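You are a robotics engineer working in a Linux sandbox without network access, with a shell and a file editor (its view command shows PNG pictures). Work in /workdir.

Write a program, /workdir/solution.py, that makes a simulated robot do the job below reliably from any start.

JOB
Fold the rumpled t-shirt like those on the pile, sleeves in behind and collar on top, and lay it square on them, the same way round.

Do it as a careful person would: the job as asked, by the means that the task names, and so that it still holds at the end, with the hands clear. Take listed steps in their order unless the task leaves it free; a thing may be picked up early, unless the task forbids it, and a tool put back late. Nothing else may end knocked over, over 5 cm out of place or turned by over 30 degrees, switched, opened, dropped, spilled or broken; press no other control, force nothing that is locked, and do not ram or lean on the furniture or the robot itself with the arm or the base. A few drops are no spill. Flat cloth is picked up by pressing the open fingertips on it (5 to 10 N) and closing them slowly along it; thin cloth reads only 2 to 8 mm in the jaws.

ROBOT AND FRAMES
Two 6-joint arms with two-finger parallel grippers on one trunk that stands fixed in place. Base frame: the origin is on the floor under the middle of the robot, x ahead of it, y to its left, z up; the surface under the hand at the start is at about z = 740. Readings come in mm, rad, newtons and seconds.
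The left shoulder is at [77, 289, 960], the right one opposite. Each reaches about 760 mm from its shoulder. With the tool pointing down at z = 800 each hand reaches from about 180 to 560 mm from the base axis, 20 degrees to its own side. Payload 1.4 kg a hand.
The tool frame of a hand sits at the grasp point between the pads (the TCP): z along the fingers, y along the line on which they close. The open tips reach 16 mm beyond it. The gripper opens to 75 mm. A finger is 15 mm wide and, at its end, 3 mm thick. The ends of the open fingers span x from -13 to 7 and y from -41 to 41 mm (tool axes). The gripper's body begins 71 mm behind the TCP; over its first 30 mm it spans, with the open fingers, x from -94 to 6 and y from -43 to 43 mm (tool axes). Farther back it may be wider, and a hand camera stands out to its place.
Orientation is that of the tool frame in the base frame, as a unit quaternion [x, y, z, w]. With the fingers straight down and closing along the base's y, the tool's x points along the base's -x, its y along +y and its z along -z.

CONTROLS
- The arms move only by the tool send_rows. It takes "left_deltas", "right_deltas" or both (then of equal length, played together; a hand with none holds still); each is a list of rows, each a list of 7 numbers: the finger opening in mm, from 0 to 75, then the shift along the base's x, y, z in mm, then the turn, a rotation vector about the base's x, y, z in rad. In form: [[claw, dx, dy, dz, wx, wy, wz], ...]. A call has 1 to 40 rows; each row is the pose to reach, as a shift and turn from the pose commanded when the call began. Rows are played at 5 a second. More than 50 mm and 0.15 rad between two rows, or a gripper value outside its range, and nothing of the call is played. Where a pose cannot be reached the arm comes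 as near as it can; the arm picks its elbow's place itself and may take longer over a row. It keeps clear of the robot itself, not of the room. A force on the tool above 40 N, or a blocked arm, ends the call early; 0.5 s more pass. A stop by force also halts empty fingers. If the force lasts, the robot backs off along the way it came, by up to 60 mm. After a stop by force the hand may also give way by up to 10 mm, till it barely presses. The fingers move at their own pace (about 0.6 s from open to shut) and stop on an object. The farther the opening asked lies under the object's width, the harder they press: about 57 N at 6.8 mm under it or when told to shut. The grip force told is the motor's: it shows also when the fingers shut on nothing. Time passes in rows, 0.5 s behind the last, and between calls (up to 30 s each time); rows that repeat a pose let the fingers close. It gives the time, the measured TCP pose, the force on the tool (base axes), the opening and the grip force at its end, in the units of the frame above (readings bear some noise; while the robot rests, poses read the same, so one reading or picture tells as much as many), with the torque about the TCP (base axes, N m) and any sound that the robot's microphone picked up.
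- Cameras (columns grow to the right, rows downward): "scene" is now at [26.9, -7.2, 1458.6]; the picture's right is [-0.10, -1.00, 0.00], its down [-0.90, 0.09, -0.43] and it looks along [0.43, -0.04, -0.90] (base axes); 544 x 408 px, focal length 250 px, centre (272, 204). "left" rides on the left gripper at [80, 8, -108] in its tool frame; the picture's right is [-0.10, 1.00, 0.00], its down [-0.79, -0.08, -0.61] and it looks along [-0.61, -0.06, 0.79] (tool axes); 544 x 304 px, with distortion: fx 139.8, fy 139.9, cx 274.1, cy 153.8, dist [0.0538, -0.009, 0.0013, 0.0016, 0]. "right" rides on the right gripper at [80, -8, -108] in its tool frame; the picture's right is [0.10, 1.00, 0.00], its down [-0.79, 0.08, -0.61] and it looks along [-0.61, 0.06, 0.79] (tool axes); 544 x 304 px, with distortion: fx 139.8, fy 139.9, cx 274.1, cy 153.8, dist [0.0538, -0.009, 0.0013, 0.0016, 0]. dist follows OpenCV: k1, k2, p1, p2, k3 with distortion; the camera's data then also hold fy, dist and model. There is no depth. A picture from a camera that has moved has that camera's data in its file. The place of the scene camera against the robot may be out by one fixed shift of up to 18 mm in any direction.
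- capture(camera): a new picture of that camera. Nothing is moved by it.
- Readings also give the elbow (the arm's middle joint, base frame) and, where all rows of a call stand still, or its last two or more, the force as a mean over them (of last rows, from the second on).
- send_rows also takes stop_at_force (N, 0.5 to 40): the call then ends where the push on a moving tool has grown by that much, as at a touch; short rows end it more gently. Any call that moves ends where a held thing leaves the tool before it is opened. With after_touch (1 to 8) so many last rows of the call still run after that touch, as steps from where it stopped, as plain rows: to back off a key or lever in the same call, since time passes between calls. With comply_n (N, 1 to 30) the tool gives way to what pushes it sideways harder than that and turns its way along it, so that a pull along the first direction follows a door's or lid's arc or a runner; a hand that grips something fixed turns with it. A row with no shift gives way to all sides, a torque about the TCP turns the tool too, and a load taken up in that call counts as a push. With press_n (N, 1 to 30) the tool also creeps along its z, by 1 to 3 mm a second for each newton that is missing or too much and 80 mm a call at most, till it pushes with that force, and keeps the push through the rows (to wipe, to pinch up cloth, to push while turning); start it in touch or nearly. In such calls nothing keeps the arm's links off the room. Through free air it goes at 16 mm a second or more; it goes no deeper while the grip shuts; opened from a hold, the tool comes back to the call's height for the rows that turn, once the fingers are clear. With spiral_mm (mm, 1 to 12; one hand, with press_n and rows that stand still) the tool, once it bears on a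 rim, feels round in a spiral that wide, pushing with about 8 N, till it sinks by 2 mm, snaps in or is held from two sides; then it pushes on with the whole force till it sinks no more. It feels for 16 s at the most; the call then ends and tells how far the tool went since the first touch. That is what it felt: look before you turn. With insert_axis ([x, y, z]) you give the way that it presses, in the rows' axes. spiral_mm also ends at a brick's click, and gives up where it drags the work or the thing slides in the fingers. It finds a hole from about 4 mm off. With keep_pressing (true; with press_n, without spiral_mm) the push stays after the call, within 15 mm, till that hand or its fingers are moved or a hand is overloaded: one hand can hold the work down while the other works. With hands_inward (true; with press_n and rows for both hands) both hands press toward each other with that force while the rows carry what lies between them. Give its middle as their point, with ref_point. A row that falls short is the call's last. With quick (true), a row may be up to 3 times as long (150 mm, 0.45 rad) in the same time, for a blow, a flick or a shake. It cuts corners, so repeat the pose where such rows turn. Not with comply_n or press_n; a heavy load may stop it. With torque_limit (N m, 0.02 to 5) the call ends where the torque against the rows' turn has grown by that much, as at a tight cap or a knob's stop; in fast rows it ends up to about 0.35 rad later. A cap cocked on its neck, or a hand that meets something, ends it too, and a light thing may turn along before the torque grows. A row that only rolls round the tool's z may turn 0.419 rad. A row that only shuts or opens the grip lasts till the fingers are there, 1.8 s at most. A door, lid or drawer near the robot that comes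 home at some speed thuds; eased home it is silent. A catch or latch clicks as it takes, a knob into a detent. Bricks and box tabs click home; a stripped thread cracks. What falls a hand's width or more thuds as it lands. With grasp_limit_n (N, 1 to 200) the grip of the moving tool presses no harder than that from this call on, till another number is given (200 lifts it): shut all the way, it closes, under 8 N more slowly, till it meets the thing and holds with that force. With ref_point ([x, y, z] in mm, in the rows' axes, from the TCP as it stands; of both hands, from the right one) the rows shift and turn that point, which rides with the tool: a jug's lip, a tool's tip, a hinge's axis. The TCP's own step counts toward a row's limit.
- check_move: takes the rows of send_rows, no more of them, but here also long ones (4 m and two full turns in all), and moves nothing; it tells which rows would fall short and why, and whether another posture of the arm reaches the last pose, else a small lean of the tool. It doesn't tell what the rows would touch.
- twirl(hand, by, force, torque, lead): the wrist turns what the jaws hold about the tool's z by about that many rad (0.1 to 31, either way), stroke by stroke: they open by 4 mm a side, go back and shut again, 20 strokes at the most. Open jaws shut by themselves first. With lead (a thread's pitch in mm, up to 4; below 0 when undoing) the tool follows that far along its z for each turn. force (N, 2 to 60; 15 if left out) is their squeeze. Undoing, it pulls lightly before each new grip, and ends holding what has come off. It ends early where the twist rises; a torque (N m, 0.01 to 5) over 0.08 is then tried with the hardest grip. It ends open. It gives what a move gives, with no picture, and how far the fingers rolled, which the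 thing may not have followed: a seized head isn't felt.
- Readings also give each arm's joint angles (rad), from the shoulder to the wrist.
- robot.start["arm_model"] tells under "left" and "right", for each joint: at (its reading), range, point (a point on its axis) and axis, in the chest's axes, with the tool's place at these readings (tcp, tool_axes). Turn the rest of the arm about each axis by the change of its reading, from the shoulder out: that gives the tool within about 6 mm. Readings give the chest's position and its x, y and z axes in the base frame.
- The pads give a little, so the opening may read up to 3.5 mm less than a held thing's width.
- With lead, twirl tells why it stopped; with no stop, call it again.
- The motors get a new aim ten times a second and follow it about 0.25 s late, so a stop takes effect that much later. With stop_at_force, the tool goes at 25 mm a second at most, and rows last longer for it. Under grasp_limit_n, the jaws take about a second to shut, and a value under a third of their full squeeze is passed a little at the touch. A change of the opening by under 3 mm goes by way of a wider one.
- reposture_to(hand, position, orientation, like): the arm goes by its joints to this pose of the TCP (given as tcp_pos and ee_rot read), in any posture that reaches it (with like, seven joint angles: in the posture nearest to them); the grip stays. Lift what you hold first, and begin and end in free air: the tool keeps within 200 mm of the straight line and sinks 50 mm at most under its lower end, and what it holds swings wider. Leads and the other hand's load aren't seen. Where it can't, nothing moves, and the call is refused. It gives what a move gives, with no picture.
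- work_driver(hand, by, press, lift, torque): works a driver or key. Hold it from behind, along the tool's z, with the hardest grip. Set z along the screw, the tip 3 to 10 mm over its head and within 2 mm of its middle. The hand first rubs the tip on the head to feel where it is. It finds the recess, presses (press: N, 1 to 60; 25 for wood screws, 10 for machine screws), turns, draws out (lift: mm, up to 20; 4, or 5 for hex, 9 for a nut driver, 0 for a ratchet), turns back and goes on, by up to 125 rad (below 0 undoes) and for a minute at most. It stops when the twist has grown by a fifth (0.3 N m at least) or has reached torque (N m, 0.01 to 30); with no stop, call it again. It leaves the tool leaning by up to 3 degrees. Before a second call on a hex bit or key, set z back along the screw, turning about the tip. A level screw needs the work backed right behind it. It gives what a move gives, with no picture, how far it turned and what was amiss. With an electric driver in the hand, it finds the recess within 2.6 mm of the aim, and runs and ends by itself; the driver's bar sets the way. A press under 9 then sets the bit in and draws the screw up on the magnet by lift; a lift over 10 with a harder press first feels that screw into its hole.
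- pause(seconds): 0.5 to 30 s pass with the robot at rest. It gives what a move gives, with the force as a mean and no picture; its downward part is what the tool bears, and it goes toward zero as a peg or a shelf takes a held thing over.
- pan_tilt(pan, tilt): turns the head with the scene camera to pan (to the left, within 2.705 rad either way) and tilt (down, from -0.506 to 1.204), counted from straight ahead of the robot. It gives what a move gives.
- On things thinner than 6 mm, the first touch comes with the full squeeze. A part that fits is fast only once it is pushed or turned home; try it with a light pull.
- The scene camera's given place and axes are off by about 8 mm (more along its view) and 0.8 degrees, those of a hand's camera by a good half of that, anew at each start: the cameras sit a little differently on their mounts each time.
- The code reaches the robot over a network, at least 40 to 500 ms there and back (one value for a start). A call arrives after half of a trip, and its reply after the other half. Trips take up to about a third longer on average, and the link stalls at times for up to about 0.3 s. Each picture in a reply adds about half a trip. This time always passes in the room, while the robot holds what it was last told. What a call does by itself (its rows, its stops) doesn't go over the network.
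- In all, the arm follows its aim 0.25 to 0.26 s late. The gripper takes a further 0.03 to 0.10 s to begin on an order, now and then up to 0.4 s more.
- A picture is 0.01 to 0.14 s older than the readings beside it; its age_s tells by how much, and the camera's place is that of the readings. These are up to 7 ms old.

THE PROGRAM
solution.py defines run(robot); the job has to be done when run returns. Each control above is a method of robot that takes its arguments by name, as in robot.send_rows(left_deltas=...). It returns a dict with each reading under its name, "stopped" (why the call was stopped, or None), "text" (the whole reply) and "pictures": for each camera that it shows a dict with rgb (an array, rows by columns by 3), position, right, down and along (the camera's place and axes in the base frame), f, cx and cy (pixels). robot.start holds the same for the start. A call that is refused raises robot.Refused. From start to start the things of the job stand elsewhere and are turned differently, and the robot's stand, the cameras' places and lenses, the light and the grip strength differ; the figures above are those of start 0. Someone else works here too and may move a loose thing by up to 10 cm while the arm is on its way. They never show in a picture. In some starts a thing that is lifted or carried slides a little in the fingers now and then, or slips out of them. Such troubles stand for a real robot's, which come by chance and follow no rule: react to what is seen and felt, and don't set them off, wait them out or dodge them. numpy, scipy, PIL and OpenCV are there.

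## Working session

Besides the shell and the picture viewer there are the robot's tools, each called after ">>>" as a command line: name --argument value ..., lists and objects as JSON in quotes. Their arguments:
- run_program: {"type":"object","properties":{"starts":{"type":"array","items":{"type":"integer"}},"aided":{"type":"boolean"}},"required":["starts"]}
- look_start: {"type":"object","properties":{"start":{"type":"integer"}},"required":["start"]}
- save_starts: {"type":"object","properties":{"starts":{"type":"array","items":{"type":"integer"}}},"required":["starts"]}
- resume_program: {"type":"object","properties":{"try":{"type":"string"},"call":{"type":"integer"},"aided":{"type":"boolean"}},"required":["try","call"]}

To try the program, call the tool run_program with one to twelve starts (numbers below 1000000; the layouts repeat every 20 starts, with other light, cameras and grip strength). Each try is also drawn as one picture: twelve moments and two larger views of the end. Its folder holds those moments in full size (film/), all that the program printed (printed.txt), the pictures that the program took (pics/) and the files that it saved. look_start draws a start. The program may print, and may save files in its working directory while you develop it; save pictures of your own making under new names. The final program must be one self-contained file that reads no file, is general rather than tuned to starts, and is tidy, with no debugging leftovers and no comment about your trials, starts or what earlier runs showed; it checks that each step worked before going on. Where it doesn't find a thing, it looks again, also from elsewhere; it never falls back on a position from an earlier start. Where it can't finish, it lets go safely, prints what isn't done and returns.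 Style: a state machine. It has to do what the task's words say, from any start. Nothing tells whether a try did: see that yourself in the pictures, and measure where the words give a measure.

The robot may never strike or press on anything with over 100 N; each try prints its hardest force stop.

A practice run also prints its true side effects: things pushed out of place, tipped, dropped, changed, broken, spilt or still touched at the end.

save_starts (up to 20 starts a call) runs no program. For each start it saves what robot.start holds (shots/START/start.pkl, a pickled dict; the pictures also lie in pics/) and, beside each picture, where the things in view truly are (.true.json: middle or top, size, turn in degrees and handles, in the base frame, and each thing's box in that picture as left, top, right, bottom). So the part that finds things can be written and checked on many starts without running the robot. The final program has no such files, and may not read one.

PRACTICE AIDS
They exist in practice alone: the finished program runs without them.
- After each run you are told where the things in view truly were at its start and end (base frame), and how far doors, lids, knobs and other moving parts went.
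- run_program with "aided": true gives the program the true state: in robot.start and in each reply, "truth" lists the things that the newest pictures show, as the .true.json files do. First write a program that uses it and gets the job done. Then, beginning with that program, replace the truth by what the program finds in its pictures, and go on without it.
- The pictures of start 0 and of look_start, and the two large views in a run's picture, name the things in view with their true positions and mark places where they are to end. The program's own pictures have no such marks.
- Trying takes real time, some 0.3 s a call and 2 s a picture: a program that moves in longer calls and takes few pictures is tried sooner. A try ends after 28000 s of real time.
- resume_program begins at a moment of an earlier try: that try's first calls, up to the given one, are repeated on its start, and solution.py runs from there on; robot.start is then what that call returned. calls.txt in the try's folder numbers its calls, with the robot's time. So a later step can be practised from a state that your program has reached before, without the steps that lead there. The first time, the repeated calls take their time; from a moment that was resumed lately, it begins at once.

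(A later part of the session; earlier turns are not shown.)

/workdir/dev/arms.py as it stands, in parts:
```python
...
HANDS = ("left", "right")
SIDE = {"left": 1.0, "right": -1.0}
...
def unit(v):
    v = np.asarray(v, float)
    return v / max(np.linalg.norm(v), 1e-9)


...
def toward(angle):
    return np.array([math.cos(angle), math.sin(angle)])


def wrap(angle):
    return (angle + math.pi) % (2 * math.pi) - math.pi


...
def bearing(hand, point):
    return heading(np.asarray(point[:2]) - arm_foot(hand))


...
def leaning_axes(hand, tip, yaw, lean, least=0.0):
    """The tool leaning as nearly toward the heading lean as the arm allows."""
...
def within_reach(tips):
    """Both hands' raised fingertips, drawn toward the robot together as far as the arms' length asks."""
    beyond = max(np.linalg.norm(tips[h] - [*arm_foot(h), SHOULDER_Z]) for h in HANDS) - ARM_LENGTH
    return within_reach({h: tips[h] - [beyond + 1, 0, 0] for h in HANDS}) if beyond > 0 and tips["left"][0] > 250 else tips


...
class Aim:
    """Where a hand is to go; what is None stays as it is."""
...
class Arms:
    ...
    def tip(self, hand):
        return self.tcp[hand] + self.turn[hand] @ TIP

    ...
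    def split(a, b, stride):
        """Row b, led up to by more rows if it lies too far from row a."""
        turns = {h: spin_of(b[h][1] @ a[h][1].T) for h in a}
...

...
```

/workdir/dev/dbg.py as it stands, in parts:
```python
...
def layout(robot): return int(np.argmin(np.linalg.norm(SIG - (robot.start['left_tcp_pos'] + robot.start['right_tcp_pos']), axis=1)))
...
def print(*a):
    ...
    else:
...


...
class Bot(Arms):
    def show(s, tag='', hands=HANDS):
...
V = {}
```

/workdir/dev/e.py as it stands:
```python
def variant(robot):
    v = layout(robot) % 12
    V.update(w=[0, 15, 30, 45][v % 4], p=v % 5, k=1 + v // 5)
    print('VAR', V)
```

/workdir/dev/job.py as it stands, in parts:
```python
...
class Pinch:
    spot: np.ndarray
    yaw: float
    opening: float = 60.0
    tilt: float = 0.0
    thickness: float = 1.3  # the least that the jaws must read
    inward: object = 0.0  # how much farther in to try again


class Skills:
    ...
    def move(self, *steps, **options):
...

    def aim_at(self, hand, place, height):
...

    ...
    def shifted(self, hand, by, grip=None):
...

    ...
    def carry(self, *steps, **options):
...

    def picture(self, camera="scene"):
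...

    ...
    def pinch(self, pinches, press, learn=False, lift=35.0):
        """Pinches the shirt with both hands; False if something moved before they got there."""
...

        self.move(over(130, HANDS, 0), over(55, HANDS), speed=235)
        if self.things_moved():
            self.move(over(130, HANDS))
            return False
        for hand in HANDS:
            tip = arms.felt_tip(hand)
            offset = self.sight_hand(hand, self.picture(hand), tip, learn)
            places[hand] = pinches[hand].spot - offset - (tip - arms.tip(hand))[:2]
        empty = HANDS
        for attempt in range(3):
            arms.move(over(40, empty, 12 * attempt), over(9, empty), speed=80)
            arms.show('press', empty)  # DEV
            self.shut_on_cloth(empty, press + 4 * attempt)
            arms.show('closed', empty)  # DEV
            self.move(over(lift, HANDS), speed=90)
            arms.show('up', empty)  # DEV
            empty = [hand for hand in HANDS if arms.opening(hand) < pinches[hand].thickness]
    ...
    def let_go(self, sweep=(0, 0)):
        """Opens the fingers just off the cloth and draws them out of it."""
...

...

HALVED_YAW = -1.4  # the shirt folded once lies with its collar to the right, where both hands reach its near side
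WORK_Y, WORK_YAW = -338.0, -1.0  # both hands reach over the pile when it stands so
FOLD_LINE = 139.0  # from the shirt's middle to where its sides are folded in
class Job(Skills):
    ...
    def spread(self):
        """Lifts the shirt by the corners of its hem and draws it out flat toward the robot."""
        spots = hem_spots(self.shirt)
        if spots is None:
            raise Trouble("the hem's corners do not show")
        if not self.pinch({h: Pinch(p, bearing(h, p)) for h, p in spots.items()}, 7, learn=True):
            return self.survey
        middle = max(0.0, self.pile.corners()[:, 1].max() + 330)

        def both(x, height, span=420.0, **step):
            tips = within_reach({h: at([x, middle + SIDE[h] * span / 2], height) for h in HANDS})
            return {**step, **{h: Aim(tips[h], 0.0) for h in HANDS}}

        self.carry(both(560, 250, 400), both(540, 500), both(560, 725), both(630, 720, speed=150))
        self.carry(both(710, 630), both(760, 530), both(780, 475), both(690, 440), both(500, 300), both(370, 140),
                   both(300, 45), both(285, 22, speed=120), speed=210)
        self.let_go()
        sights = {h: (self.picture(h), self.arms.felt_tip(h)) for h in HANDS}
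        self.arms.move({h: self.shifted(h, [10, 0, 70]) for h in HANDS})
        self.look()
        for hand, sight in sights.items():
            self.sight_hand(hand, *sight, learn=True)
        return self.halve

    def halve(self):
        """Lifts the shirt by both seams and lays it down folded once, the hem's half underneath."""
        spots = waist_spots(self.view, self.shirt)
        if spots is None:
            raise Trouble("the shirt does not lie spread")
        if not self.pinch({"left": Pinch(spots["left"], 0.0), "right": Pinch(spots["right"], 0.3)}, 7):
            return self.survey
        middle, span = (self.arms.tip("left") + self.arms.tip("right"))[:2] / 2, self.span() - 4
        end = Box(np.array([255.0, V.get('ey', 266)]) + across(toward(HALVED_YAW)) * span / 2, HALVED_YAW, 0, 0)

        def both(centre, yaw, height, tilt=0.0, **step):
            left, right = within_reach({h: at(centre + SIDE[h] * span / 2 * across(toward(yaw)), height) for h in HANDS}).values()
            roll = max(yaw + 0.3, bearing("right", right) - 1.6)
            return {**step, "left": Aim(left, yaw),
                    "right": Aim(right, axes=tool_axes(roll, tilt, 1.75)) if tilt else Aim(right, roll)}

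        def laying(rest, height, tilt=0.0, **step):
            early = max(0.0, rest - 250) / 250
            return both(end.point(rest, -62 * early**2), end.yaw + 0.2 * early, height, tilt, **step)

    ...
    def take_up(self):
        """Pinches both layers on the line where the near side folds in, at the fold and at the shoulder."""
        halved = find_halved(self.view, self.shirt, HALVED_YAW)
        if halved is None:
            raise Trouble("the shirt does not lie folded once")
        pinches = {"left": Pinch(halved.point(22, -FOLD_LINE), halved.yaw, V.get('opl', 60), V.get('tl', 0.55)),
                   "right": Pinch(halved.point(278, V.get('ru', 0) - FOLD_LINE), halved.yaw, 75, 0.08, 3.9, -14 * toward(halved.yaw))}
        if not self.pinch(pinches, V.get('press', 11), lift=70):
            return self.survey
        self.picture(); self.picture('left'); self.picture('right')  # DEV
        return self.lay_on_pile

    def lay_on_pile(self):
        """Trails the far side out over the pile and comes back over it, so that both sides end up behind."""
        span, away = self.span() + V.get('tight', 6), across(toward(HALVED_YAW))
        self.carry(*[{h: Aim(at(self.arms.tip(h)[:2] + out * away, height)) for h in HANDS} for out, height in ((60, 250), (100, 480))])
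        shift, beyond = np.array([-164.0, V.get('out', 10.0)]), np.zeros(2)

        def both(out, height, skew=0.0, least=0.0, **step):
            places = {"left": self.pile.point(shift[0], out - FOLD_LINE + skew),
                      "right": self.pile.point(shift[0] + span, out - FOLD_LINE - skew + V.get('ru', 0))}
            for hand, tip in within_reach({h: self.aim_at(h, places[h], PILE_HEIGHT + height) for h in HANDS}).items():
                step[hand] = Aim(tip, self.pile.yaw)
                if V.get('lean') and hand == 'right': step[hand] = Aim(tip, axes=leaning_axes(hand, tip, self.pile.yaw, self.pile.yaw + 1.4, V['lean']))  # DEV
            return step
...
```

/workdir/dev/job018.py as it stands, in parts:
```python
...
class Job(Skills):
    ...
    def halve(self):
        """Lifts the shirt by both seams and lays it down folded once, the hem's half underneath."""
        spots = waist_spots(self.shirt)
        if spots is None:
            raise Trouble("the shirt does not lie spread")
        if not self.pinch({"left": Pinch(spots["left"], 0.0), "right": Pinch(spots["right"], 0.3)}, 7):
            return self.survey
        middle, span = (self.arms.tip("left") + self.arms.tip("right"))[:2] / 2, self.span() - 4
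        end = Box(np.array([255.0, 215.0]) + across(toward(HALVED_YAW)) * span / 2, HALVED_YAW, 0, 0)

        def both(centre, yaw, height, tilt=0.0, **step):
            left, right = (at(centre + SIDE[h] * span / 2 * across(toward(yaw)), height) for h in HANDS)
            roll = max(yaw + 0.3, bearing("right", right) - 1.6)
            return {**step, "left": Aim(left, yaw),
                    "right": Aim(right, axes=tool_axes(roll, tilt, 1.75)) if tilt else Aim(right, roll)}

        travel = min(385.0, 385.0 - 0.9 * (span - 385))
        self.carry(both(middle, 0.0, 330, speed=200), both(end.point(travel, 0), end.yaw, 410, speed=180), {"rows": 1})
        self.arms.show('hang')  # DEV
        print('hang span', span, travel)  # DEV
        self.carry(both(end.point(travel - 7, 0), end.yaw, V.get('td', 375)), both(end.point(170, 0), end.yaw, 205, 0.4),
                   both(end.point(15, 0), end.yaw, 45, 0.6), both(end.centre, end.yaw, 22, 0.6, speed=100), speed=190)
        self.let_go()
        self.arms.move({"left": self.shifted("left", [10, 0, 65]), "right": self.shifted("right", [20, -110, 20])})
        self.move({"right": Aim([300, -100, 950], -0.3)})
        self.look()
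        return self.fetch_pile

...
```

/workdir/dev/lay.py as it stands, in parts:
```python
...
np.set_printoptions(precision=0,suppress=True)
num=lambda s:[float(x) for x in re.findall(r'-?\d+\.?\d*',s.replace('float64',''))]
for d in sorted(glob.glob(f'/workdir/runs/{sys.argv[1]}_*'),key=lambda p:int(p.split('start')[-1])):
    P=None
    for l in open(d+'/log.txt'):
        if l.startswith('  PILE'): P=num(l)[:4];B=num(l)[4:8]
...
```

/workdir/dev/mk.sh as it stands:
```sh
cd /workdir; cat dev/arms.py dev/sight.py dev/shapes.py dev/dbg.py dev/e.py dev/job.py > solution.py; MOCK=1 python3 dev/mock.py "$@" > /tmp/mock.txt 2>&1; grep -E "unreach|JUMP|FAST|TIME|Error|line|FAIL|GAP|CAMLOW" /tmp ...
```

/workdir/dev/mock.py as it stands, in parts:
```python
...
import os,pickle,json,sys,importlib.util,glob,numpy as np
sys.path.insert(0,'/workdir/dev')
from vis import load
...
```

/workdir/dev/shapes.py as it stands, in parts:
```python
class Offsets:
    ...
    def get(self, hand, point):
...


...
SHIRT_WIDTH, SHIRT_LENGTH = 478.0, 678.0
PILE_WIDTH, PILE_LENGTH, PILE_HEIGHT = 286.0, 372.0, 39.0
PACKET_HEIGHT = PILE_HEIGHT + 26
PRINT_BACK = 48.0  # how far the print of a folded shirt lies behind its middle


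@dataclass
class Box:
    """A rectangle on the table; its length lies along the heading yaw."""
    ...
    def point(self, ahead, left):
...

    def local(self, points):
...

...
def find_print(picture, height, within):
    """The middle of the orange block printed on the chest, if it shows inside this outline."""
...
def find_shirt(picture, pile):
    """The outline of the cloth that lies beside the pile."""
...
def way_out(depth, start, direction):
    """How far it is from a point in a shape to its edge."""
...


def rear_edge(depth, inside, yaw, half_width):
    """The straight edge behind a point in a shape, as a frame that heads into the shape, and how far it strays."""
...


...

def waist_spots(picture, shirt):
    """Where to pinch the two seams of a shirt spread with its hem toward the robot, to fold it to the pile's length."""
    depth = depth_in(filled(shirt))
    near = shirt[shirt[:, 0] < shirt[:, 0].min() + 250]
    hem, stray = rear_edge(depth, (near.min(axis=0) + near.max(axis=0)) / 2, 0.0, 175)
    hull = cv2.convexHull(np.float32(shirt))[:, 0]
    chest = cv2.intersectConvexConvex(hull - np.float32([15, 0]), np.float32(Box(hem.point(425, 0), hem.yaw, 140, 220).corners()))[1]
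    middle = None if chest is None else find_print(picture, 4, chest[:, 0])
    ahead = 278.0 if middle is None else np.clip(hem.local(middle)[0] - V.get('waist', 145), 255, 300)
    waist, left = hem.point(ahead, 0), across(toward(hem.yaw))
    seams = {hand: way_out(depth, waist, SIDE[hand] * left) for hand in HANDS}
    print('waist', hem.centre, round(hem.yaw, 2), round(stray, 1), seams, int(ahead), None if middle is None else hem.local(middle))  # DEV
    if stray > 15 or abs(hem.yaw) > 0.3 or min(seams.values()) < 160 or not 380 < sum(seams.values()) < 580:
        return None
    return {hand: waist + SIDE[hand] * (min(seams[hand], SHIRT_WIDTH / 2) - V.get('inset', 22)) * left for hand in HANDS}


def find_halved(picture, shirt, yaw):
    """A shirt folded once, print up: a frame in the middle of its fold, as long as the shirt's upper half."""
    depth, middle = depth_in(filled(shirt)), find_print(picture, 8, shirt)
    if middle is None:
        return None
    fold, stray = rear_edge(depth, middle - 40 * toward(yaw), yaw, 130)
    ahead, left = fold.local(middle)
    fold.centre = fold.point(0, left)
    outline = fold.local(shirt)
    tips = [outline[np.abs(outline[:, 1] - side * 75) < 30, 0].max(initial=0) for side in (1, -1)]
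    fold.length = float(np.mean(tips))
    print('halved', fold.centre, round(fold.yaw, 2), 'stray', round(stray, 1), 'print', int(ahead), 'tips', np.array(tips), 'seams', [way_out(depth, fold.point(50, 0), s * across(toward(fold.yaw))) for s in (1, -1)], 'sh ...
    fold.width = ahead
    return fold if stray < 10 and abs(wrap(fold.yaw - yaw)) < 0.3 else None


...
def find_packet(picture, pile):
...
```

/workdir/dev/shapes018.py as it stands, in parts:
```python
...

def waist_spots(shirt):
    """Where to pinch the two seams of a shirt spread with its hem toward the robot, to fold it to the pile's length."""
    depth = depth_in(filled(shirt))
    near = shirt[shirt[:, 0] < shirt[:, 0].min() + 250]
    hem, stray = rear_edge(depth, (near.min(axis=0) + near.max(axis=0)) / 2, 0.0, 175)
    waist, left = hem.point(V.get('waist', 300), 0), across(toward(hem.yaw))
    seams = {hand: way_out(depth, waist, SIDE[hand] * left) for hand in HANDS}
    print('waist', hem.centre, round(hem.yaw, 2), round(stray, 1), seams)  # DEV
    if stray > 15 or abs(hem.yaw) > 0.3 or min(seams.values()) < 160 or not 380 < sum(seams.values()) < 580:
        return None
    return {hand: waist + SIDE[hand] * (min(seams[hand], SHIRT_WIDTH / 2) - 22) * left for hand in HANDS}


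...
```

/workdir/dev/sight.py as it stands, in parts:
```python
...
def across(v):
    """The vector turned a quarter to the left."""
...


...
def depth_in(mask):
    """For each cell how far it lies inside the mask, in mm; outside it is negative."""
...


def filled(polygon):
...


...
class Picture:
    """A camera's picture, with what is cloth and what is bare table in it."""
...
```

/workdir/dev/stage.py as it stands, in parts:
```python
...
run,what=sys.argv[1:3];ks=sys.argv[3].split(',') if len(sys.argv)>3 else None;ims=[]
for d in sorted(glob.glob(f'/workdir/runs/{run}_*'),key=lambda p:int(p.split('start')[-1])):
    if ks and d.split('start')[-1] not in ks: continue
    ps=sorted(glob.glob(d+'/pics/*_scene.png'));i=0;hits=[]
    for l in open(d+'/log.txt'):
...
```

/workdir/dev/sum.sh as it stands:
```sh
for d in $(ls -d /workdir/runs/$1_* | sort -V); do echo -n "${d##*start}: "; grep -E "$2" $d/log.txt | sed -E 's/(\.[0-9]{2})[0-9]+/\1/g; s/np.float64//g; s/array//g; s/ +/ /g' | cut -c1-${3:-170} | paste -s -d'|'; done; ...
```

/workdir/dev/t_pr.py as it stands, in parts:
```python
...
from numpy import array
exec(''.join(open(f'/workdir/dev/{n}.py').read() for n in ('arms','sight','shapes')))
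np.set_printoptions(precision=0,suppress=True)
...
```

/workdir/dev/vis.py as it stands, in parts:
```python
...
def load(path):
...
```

```bash
cd /workdir && python3 - <<'E'
s=open('dev/shapes.py').read()
i=s.index("def find_halved");k=s.index("@dataclass\nclass Packet")
s=s[:i]+'''def find_collar(outline):
    """The collar at the front end of an outline: the middle between its tips, its slant and how far the edge strays."""
    lefts, span = np.arange(-170, 171, 2.0), np.arange(-106, 107, 2.0)
    edge = np.array([outline[np.abs(outline[:, 1] - left) < 2, 0].max(initial=0) for left in lefts])
    shape = np.minimum(NECK_DEPTH * ((span / NECK_HALF) ** 2 - 1), 0.46 * (NECK_HALF - np.abs(span)))
    fits = []
    for left in np.arange(-64, 65, 2.0):
        rest = np.interp(left + span, lefts, edge) - shape
        slant, ahead = np.polyfit(span, rest, 1)
        fits.append((np.array([ahead, left]), slant, np.std(rest - slant * span)))
    return min(fits, key=lambda fit: fit[2] + 8 * abs(fit[1]))


@dataclass
class Halved:
    """A shirt folded once, print up: a frame on its fold behind the print, and where its collar lies in that frame."""
    fold: Box
    collar: np.ndarray
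    chest: float  # from the print to the collar, the shorter for a ridge between them
    stray: float


def find_halved(picture, shirt, yaw):
    depth, middle = depth_in(filled(shirt)), find_print(picture, 8, shirt)
    if middle is None:
        return None
    fold, stray = rear_edge(depth, middle - 40 * toward(yaw), yaw, 130)
    ahead, left = fold.local(middle)
    fold.centre = fold.point(0, left)
    collar, slant, collar_stray = find_collar(fold.local(shirt))
    print('halved', fold.centre, round(fold.yaw, 2), 'stray', round(stray, 1), 'print', int(ahead), 'collar', collar, round(slant, 2), round(collar_stray, 1), 'chest', int(collar[0] - ahead), 'seams', [way_out(depth, fold.point(50, 0), s * across(toward(fold.yaw))) for s in (1, -1)])  # DEV
    return Halved(fold, collar, collar[0] - ahead, collar_stray) if stray < 10 and abs(wrap(fold.yaw - yaw)) < 0.3 else None


'''+s[k:]
s=s.replace("PILE_WIDTH, PILE_LENGTH, PILE_HEIGHT =","NECK_HALF, NECK_DEPTH = 84.0, 24.0  # of the neckline between the collar's tips\nPILE_WIDTH, PILE_LENGTH, PILE_HEIGHT =")
s=s.replace("ahead = 278.0 if middle is None else np.clip(hem.local(middle)[0] - V.get('waist', 145), 255, 300)","ahead = 265.0 if middle is None else np.clip(hem.local(middle)[0] - V.get('waist', 165), 240, 285)")
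open('dev/shapes.py','w').write(s)
E
cat > dev/lib.py <<'E'
import sys,os;sys.path.insert(0,'/workdir/dev');os.environ['MOCK']='1'
from vis import *
import re
exec(''.join(open(f'/workdir/dev/{n}.py').read() for n in 'arms sight shapes dbg'.split()))
num=lambda s:[float(x) for x in re.findall(r'-?\d+\.?\d*',s.replace('float64',''))]
def stages(run,what):
    for d in sorted(glob.glob(f'/workdir/runs/{run}_*'),key=lambda p:int(p.split('start')[-1])):
        ps=sorted(glob.glob(d+'/pics/*_scene.png'));i=0;T=E=None
        for l in open(d+'/log.txt'):
            if l.startswith(('  truth','  pic')): i+=1;T=num(l)
            if l.startswith('LOOK'): E=num(l)[:3]
            if l.startswith(what): yield os.path.basename(d),ps[i],T,Box(np.array(E[:2]),E[2],372,286)
E
cat > dev/t_col.py <<'E'
from lib import *
for run in sys.argv[1:]:
  for d,p,T,pile in stages(run,'halved'):
    v=Picture(load(p));sh=find_shirt(v,pile);sys.stdout.write(d+' ');h=find_halved(v,sh,-1.35)
    if h:
        P=pile.centre; print('      true neck',h.fold.local(np.array(T[12:14]))-h.collar)
E
cd dev && python3 t_col.py 019 020 021 | sed -E 's/halved \[[^]]*\]//; s/seams.*//' | paste - - | sed -E 's/ +/ /g'
```

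```text
019_start0 -1.15 stray 4.0 print 155 collar [324. 28.] -0.19 6.4 chest 168 	 true neck [-19.8 4.6]
019_start1 -1.22 stray 1.7 print 153 collar [341.7 10. ] -0.21 5.6 chest 188 	 true neck [-21.3 3.7]
019_start3 -1.3 stray 1.5 print 149 collar [340.9 18. ] -0.09 3.5 chest 191 	 true neck [-19.9 -6.2]
019_start6 -1.24 stray 0.7 print 152 collar [358.5 30. ] -0.21 7.3 chest 205 	 true neck [-14.6 -15.8]
019_start7 -1.24 stray 1.8 print 158 collar [370.5 6. ] -0.09 5.4 chest 211 	 true neck [-15.9 -14.3]
019_start8 -1.11 stray 3.3 print 126 collar [323.4 -36. ] 0.17 4.6 chest 197 	 true neck [-15.4 -11.1]
019_start9 -1.3 stray 1.6 print 163 collar [374.6 -8. ] 0.03 3.1 chest 211 	 true neck [ 3.1 -29.9]
019_start10 -1.18 stray 4.2 print 137 collar [318.9 10. ] -0.19 3.8 chest 181 	 true neck [-22.4 -24.7]
019_start11 -1.33 stray 1.6 print 143 collar [365.1 4. ] -0.09 4.2 chest 222 	 true neck [-9.2 -5.4]
019_start14 -1.29 stray 1.9 print 160 collar [338.9 14. ] -0.35 5.1 chest 178 	 true neck [-32. -13.2]
019_start16 -1.26 stray 1.5 print 174 collar [365.4 8. ] -0.13 5.4 chest 190 	 true neck [-27.5 -6.4]
019_start17 -1.25 stray 1.2 print 126 collar [315. 2.] -0.11 7.7 chest 188 	 true neck [-52.4 -6. ]
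020_start0 -1.36 stray 1.6 print 146 collar [366. 10.] -0.07 5.7 chest 219 	 true neck [-23.7 8.1]
020_start1 -1.36 stray 1.7 print 136 collar [343.4 10. ] -0.12 4.5 chest 207 	 true neck [-23.5 5.4]
020_start3 -1.42 stray 1.8 print 137 collar [343.8 -28. ] -0.09 8.8 chest 206 	 true neck [-52. 31.2]
020_start6 -1.34 stray 1.4 print 158 collar [361. 20.] -0.09 8.5 chest 202 	 true neck [-12.5 -11.2]
020_start7 -1.36 stray 1.4 print 154 collar [327.7 -12. ] 0.04 5.6 chest 172 	 true neck [-17. -16.4]
020_start8 -1.4 stray 2.6 print 160 collar [318.3 -4. ] 0.0 5.2 chest 158 	 true neck [-13.7 -8.4]
020_start9 -1.4 stray 1.1 print 128 collar [354.6 24. ] -0.06 8.0 chest 226 	 true neck [ -3.7 -29.4]
020_start10 -1.28 stray 2.9 print 148 collar [322.7 4. ] -0.19 6.6 chest 174 	 true neck [-17.4 -13.6]
020_start11 -1.41 stray 1.5 print 139 collar [302.7 16. ] -0.2 5.2 chest 163 	 true neck [-23.2 -7.7]
020_start14 -1.3 stray 2.5 print 149 collar [318.1 -34. ] -0.05 8.3 chest 168 	 true neck [-33.9 -1.6]
020_start16 -1.4 stray 1.6 print 142 collar [364.5 -2. ] -0.03 5.3 chest 222 	 true neck [-27.3 -4.7]
020_start17 -1.36 stray 4.8 print 131 collar [295.3 -10. ] 0.04 3.9 chest 163 	 true neck [-35.5 1. ]
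021_start0 -1.34 stray 0.5 print 158 collar [372.2 -10. ] -0.06 5.2 chest 213 	 true neck [-25.9 8.2]
021_start1 -1.33 stray 0.5 print 149 collar [347.2 42. ] -0.27 4.2 chest 197 	 true neck [-23.7 -5.8]
021_start3 -1.38 stray 0.6 print 142 collar [379.1 12. ] -0.04 10.0 chest 236 	 true neck [-9.7 3.3]
021_start7 -1.3 stray 0.5 print 151 collar [366.9 4. ] -0.17 7.1 chest 215 	 true neck [-13.3 -15.2]
021_start8 -1.41 stray 0.8 print 153 collar [361.2 4. ] -0.06 9.3 chest 207 	 true neck [-15. -9.2]
021_start9 -1.41 stray 0.5 print 135 collar [355.7 8. ] -0.02 5.5 chest 220 	 true neck [ 5.2 -21.3]
021_start10 -1.32 stray 0.5 print 131 collar [346.2 16. ] -0.15 5.7 chest 214 	 true neck [-12.4 -24.8]
021_start11 -1.44 stray 0.9 print 116 collar [361.5 -36. ] -0.06 8.5 chest 245 	 true neck [-34.1 55.5]
021_start14 -1.39 stray 0.6 print 137 collar [354.3 32. ] -0.16 7.1 chest 217 	 true neck [-19.9 -21.6]
021_start16 -1.37 stray 1.5 print 125 collar [365.7 18. ] -0.07 8.5 chest 240 	 true neck [-46.3 -9.4]
021_start17 -1.38 stray 0.6 print 138 collar [352.1 12. ] -0.16 6.3 chest 213 	 true neck [-23.7 -2. ]
```

```bash
cd /workdir && sh dev/sum.sh 021 "^waist|WIDE 0" 130 | sed -E 's/corners//'; for k in 0 16 8 9 11 17; do grep -E "truth|^closed" runs/021_start$k/log.txt | sed -n '6,8p' | cut -c1-110 | paste -s; done; python3 dev/stage.py 021 waist
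```

```text
0: waist [249.1 -4. ] 0.07 2.8 {'left': 214.0, 'right': 242.0} 281 [426.5 -18.8]|WIDE 0 377 span 383 neck [ 7 -1 159]  [-55 227 149] [ -35 -226 132] [ 49 -214 266] [-41 245 275]
1: waist [239.6 -8. ] 0.04 1.6 {'left': 221.0, 'right': 246.0} 285 [430.6 -11.4]|WIDE 0 383 span 385 neck [ 25 15 179]  [-64 223 141] [ -73 -200 130] [ 26 -218 276] [-26 214 290]
3: waist [255.3 2. ] 0.06 2.8 {'left': 206.0, 'right': 234.0} 282 [427.2 -44.8]|WIDE 0 367 span 376 neck [ 61 -13 163]  [-39 206 134] [ -95 -186 146] [ -17 -197 276] [ -4 239 281]
6: 
7: waist [266.4 7. ] 0.03 0.7 {'left': 211.0, 'right': 243.0} 290 [435.5 -17.5]|WIDE 0 379 span 384 neck [ 9 17 170]  [-34 237 150] [ -38 -203 116] [ 19 -220 264] [-12 248 274]
8: waist [240.4 19. ] -0.01 3.4 {'left': 206.0, 'right': 223.0} 300 [448.3 -45.9]|WIDE 0 369 span 369 neck [ 22 -48 185]  [-53 211 148] [ -78 -192 137] [ 23 -180 318] [-26 245 271]
9: waist [271.8 71. ] 0.03 2.2 {'left': 198.0, 'right': 234.0} 300 [462. -64.1]|WIDE 0 356 span 355 neck [ 39 -61 202]  [-55 172 121] [ -77 -217 144] [ -8 -146 312] [ 79 217 270]
10: waist [277.8 88. ] 0.05 3.0 {'left': 223.0, 'right': 222.0} 279 [424.1 13.7]|WIDE 0 376 span 386 neck [ 26 37 173]  [-50 240 148] [ -37 -202 110] [ 38 -223 253] [-13 208 298]
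11: waist [253.1 9. ] 0.03 2.0 {'left': 217.0, 'right': 254.0} 279 [424.7 -21.8]|WIDE 0 388 span 385 neck [ 42 2 187]  [-46 224 136] [ -60 -222 131] [ 26 -216 268] [-11 241 296]
14: waist [269.3 -11. ] 0.06 2.8 {'left': 203.0, 'right': 249.0} 287 [432.4 -47.6]|WIDE 0 371 span 378 neck [ 31 -15 174]  [-48 224 146] [ -37 -204 120] [ -3 -189 288] [ 0 238 273]
16: waist [245.5 -13. ] 0.01 1.1 {'left': 227.0, 'right': 234.0} 300 [448.8 -15.1]|WIDE 0 394 span 394 neck [ 25 -20 188]  [-50 210 113] [ -47 -237 124] [ 36 -233 292] [ -4 222 279]
17: waist [257.9 -22. ] 0.05 3.2 {'left': 213.0, 'right': 254.0} 259 [404.5 -33.2]|WIDE 0 389 span 396 neck [ 14 -13 162]  [-67 210 153] [ -40 -218 134] [ 35 -231 276] [ -8 250 266]
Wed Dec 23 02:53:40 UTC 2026
  truth [[278, 242, 749], [287, -226, 744], [767, -200, 741], [754, 222, 754]] neck [599, 6, 742] top 783.0	closed l [523 205 740] err [0 0 0] F [-8  0  8] open 7.0 6.6	closed r [ 543 -177  740] err [0 0 0] F [-5  0  9] open 3.4 52.2
  truth [[260, 218, 745], [266, -228, 753], [737, -238, 741], [675, 244, 741]] neck [591, -42, 742] top 792.0	closed l [549 188 741] err [0 0 0] F [-1  0  9] open 2.9 58.9	closed r [ 538 -195  742] err [0 0 0] F [4 2 9] open 7.0 7.8
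  truth [[254, 225, 752], [299, -219, 755], [727, -183, 743], [729, 233, 741]] neck [599, -69, 742] top 789.0	closed l [540 170 741] err [0 0 0] F [0 0 9] open 3.3 58.0	closed r [ 531 -189  741] err [0 0 0] F [ 6  3 11] open 4.1 51.6
  truth [[272, 235, 756], [281, -165, 766], [662, -135, 749], [683, 226, 741]] neck [584, -58, 742] top 795.0	closed l [559 203 746] err [0 0 0] F [ 3 -1  4] open 3.1 41.4	closed r [ 557 -148  742] err [0 0 0] F [6 1 3] open 4.3 40.5
  truth [[275, 217, 752], [300, -227, 755], [758, -203, 755], [734, 251, 745]] neck [597, -52, 742] top 790.0	closed l [524 183 742] err [0 0 0] F [-5  0  2] open 3.4 53.8	closed r [ 534 -200  743] err [0 0 0] F [5 0 3] open 3.4 49.7
  truth [[277, 215, 747], [290, -227, 752], [754, -239, 763], [758, 244, 762]] neck [611, -57, 742] top 778.0	  truth [[277, 215, 747], [290, -227, 752], [754, -239, 763], [758, 244, 762]] neck [611, -57, 742] top 778.0	closed l [510 179 740] err [0 0 0] F [ 7 -1 11] open 3.0 60.1
```

View /workdir/view/waist.png

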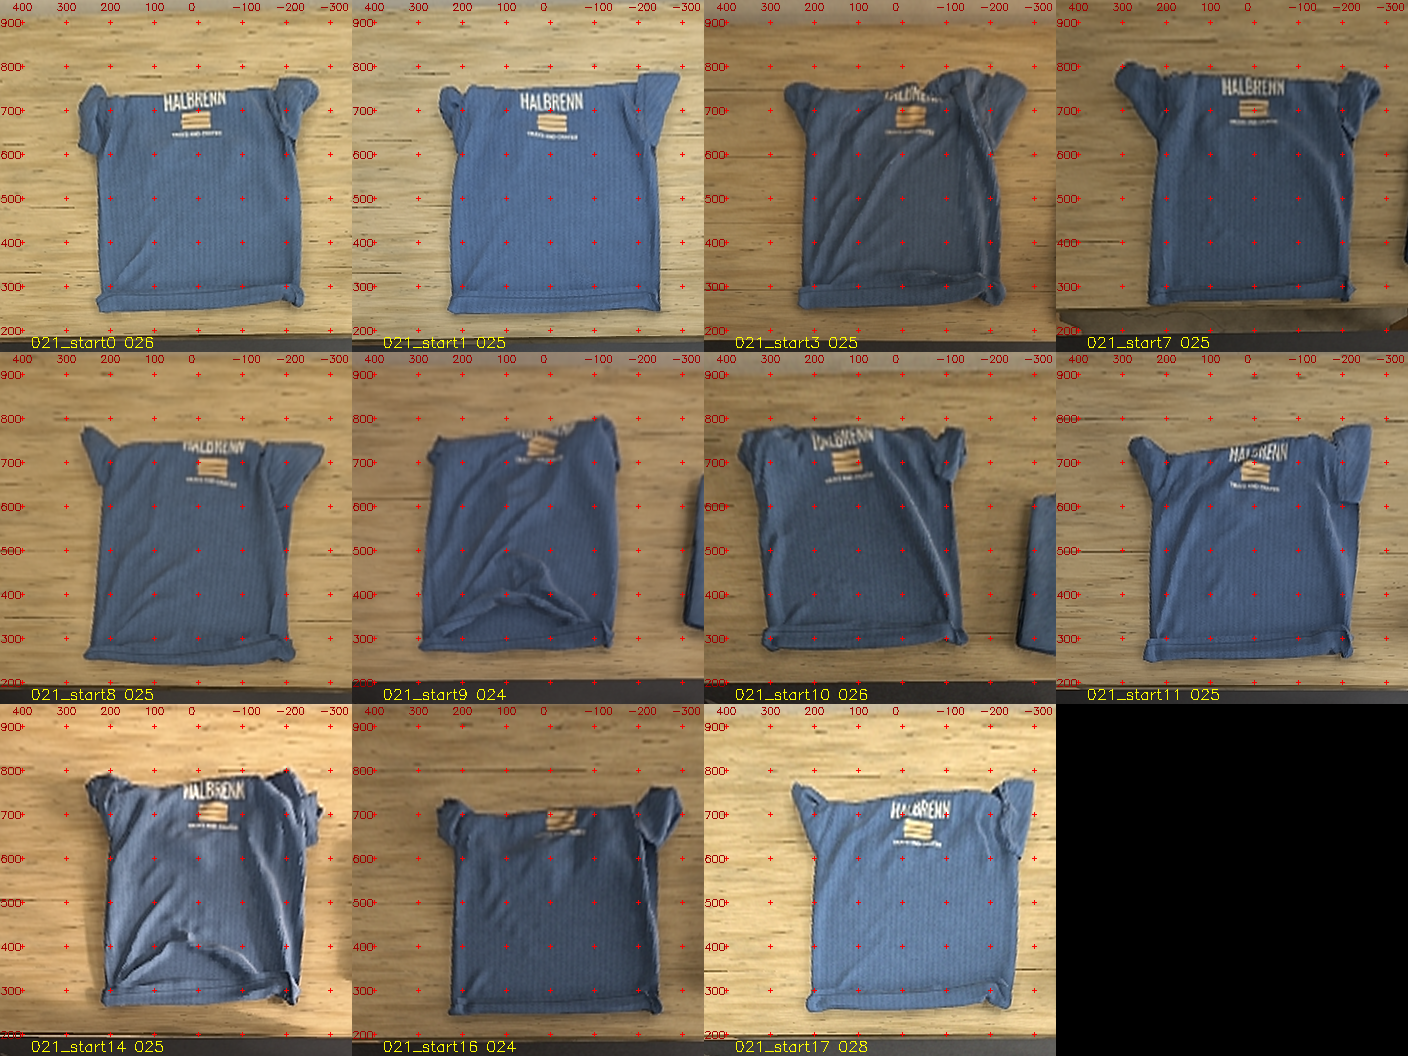

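```bash
cd /workdir && cp dev/job020.py dev/job.py && python3 - <<'E'
s=open('dev/shapes.py').read()
i=s.index("    hull = cv2.convexHull(np.float32(shirt))[:, 0]\n    chest");k=s.index("    waist, left = hem.point(ahead")
s=s[:i]+s[k:]
s=s.replace("hem.point(ahead, 0), across","hem.point(V.get('waist', 276), 0), across").replace(", int(ahead), None if middle is None else hem.local(middle))  # DEV",")  # DEV").replace("def waist_spots(picture, shirt)","def waist_spots(shirt)")
s=s.replace("PRINT_BACK = 48.0","PRINT_BACK = 43.0")
open('dev/shapes.py','w').write(s)
j=open('dev/job.py').read()
j=j.replace("waist_spots(self.view, self.shirt)","waist_spots(self.shirt)")
j=j.replace("thickness: float = 1.3 ","thickness: float = 1.9 ")
j=j.replace("""            places[hand] = pinches[hand].spot - offset - (tip - arms.tip(hand))[:2]
""","""            creep = 12 * arms.turn[hand][:2, 2]  # leaning fingers go on this far as they press
            places[hand] = pinches[hand].spot - offset - (tip - arms.tip(hand))[:2] - creep
""")
j=j.replace("Pinch(p, bearing(h, p)) for","Pinch(p, bearing(h, p), inward=10 * unit(self.shirt.mean(axis=0) - p)) for")
j=j.replace("self.span() - 4","self.span() + 12")
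i=j.index("            early = max(0.0, rest - 250)");k=j.index("        self.let_go()\n        self.arms.move({\"left\": self.shifted(\"left\", [10, 0, 65])")
j=j[:i]+'''            yaw = end.yaw + 0.05 + V['twist'] * (1 - rest / 480)
            right = end.point(rest, -50 * max(0.0, rest / 250 - 1) ** 2)
            return both(right + span / 2 * across(toward(yaw)), yaw, height, tilt, **step)

        self.carry(both(middle, 0.0, 430), laying(350, 470), laying(480, 440, speed=150), {"rows": 2}, speed=200)
        self.arms.show('hang')  # DEV
        print('hang span', span)  # DEV
        self.carry(laying(460, 385), laying(395, 300), laying(285, 260, 0.3), laying(165, 180, 0.45), laying(68, 97, 0.6),
                   laying(20, 50, 0.65), laying(0, 22, 0.65, speed=100))
'''+j[k:]
j=j.replace("Box(np.array([255.0, V.get('ey', 266)]) + across(toward(HALVED_YAW)) * span / 2, HALVED_YAW, 0, 0)","Box(np.array([255.0, 266.0]), HALVED_YAW - 0.08, 0, 0)").replace("HALVED_YAW = -1.4 ","HALVED_YAW = -1.32 ")
i=j.index("        pinches = {\"left\": Pinch(halved.point(22");k=j.index("        if not self.pinch(pinches, V.get('press', 11)")
j=j[:i]+'''        fold, self.length = halved.fold, halved.collar[0]
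        pinches = {"left": Pinch(fold.point(26, -FOLD_LINE), fold.yaw, 66, 0.55),
                   "right": Pinch(fold.point(280, 0.6 * halved.collar[1] - V['ru']), fold.yaw, V['opr'], 0.08, 3.9, -14 * toward(fold.yaw))}
'''+j[k:]
i=j.index("        shift, beyond = np.array([-164.0");k=j.index("        self.picture('left'); self.picture('right')  # DEV\n        self.arms.move({h: self.shifted(h, [10, 10, 70])")
j=j[:i]+'''        shift, beyond = np.array([20 - self.length / 2, 16.0]), np.full(2, 7.0)

        def both(out, height, skew=0.0, **step):
            places = {"left": self.pile.point(shift[0], out - FOLD_LINE + skew - 4),
                      "right": self.pile.point(shift[0] + span, out - FOLD_LINE - skew + 4)}
            left, right = within_reach({h: self.aim_at(h, places[h], PILE_HEIGHT + height) for h in HANDS}).values()
            return {**step, "left": Aim(left, self.pile.yaw),
                    "right": Aim(right, axes=leaning_axes("right", right, self.pile.yaw, self.pile.yaw + 1.4, 0.6))}

        self.carry(both(60, 510), {"rows": 2}, speed=170)
        for attempt in range(3):
            self.arms.show('hang')  # DEV
            high, skew = 232 + np.clip(2.2 * beyond.mean() - shift[1], -70, 70), np.clip(beyond[0] - beyond[1], -30, 30)
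            self.carry(both(110, 440), both(260, 100 + high, skew / 2), both(365, high, skew), speed=200)
            self.carry(both(232, 232), both(10 + shift[1], 40, speed=170), both(shift[1], 26, speed=100), speed=200)
            self.arms.show('laid')  # DEV
            packet = find_packet(self.picture(), self.pile)
            print('PACKET', packet, 'with', shift, beyond)  # DEV
            if attempt == 2 or (np.abs(packet.far - [0, 3]).max() < 12 and packet.beyond.max() < 15 and packet.creases < 9):
                break
            beyond -= 0.7 * np.clip(packet.far - [0, 3], -35, 35)
            shift += 0.7 * np.clip(packet.beyond[2:] - 5, 0, 20)
            self.carry(both(60, 200), both(100, 400), both(60, 510), {"rows": 2})
        if V['iron']:
            self.arms.move({h: self.shifted(h, [0, 0, -V['iron']]) for h in HANDS}, speed=60)
            self.arms.show('iron')
            self.arms.move({"rows": 5, **{h: self.shifted(h, [*(-SIDE[h] * o / 2 * toward(self.pile.yaw)), 0], o) for h, o in (("left", 36), ("right", 50))}})
            self.arms.show('iron')
            self.arms.move({h: self.shifted(h, [*(-15 * across(toward(self.pile.yaw))), 20]) for h in HANDS}, {h: self.shifted(h, [*(-20 * across(toward(self.pile.yaw))), 75]) for h in HANDS}, speed=120)
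        else:
            self.let_go(-20 * across(toward(self.pile.yaw)))
'''+j[k:]
j=j.replace("V.get('tight', 6)","8")
open('dev/job.py','w').write(j)
open('dev/e.py','w').write('''def variant(robot):
    v = layout(robot) % 12
    V.update(twist=[0, 0.12][v % 2], ru=[139, 152][v // 2 % 2], iron=[0, 10, 20][v % 3], opr=[75, 62][v // 6])
    print('VAR', V)
''')
E
sh dev/mk.sh 16 3 17; P=500,-338,-1.0 sh dev/mk.sh 14
```

```text
  CAMLOW left 758 [666.4  86.6 749. ]
  CAMLOW left 771 [666.4  86.6 775. ]
  GAP 16 [3 1 9] [661.2 357.2 827. ] [255. 266. 827.]
  CAMLOW left 779 [332.8 222.  749. ]
TIME 121.59999999999998
  CAMLOW left 779 [332.1 242.9 749. ]
TIME 118.39999999999998
  CAMLOW left 741 [689.1  66.9 749. ]
  CAMLOW left 754 [689.1  66.9 775. ]
  CAMLOW left 779 [325.6 239.7 749. ]
TIME 121.39999999999998
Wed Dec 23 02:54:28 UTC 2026
  CAMLOW left 780 [629.8  88.1 749. ]
  GAP 16 [3 1 9] [660.2 356.9 827. ] [255. 266. 827.]
  CAMLOW left 779 [325.8 271.6 749. ]
TIME 121.99999999999999
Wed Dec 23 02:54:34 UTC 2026
```

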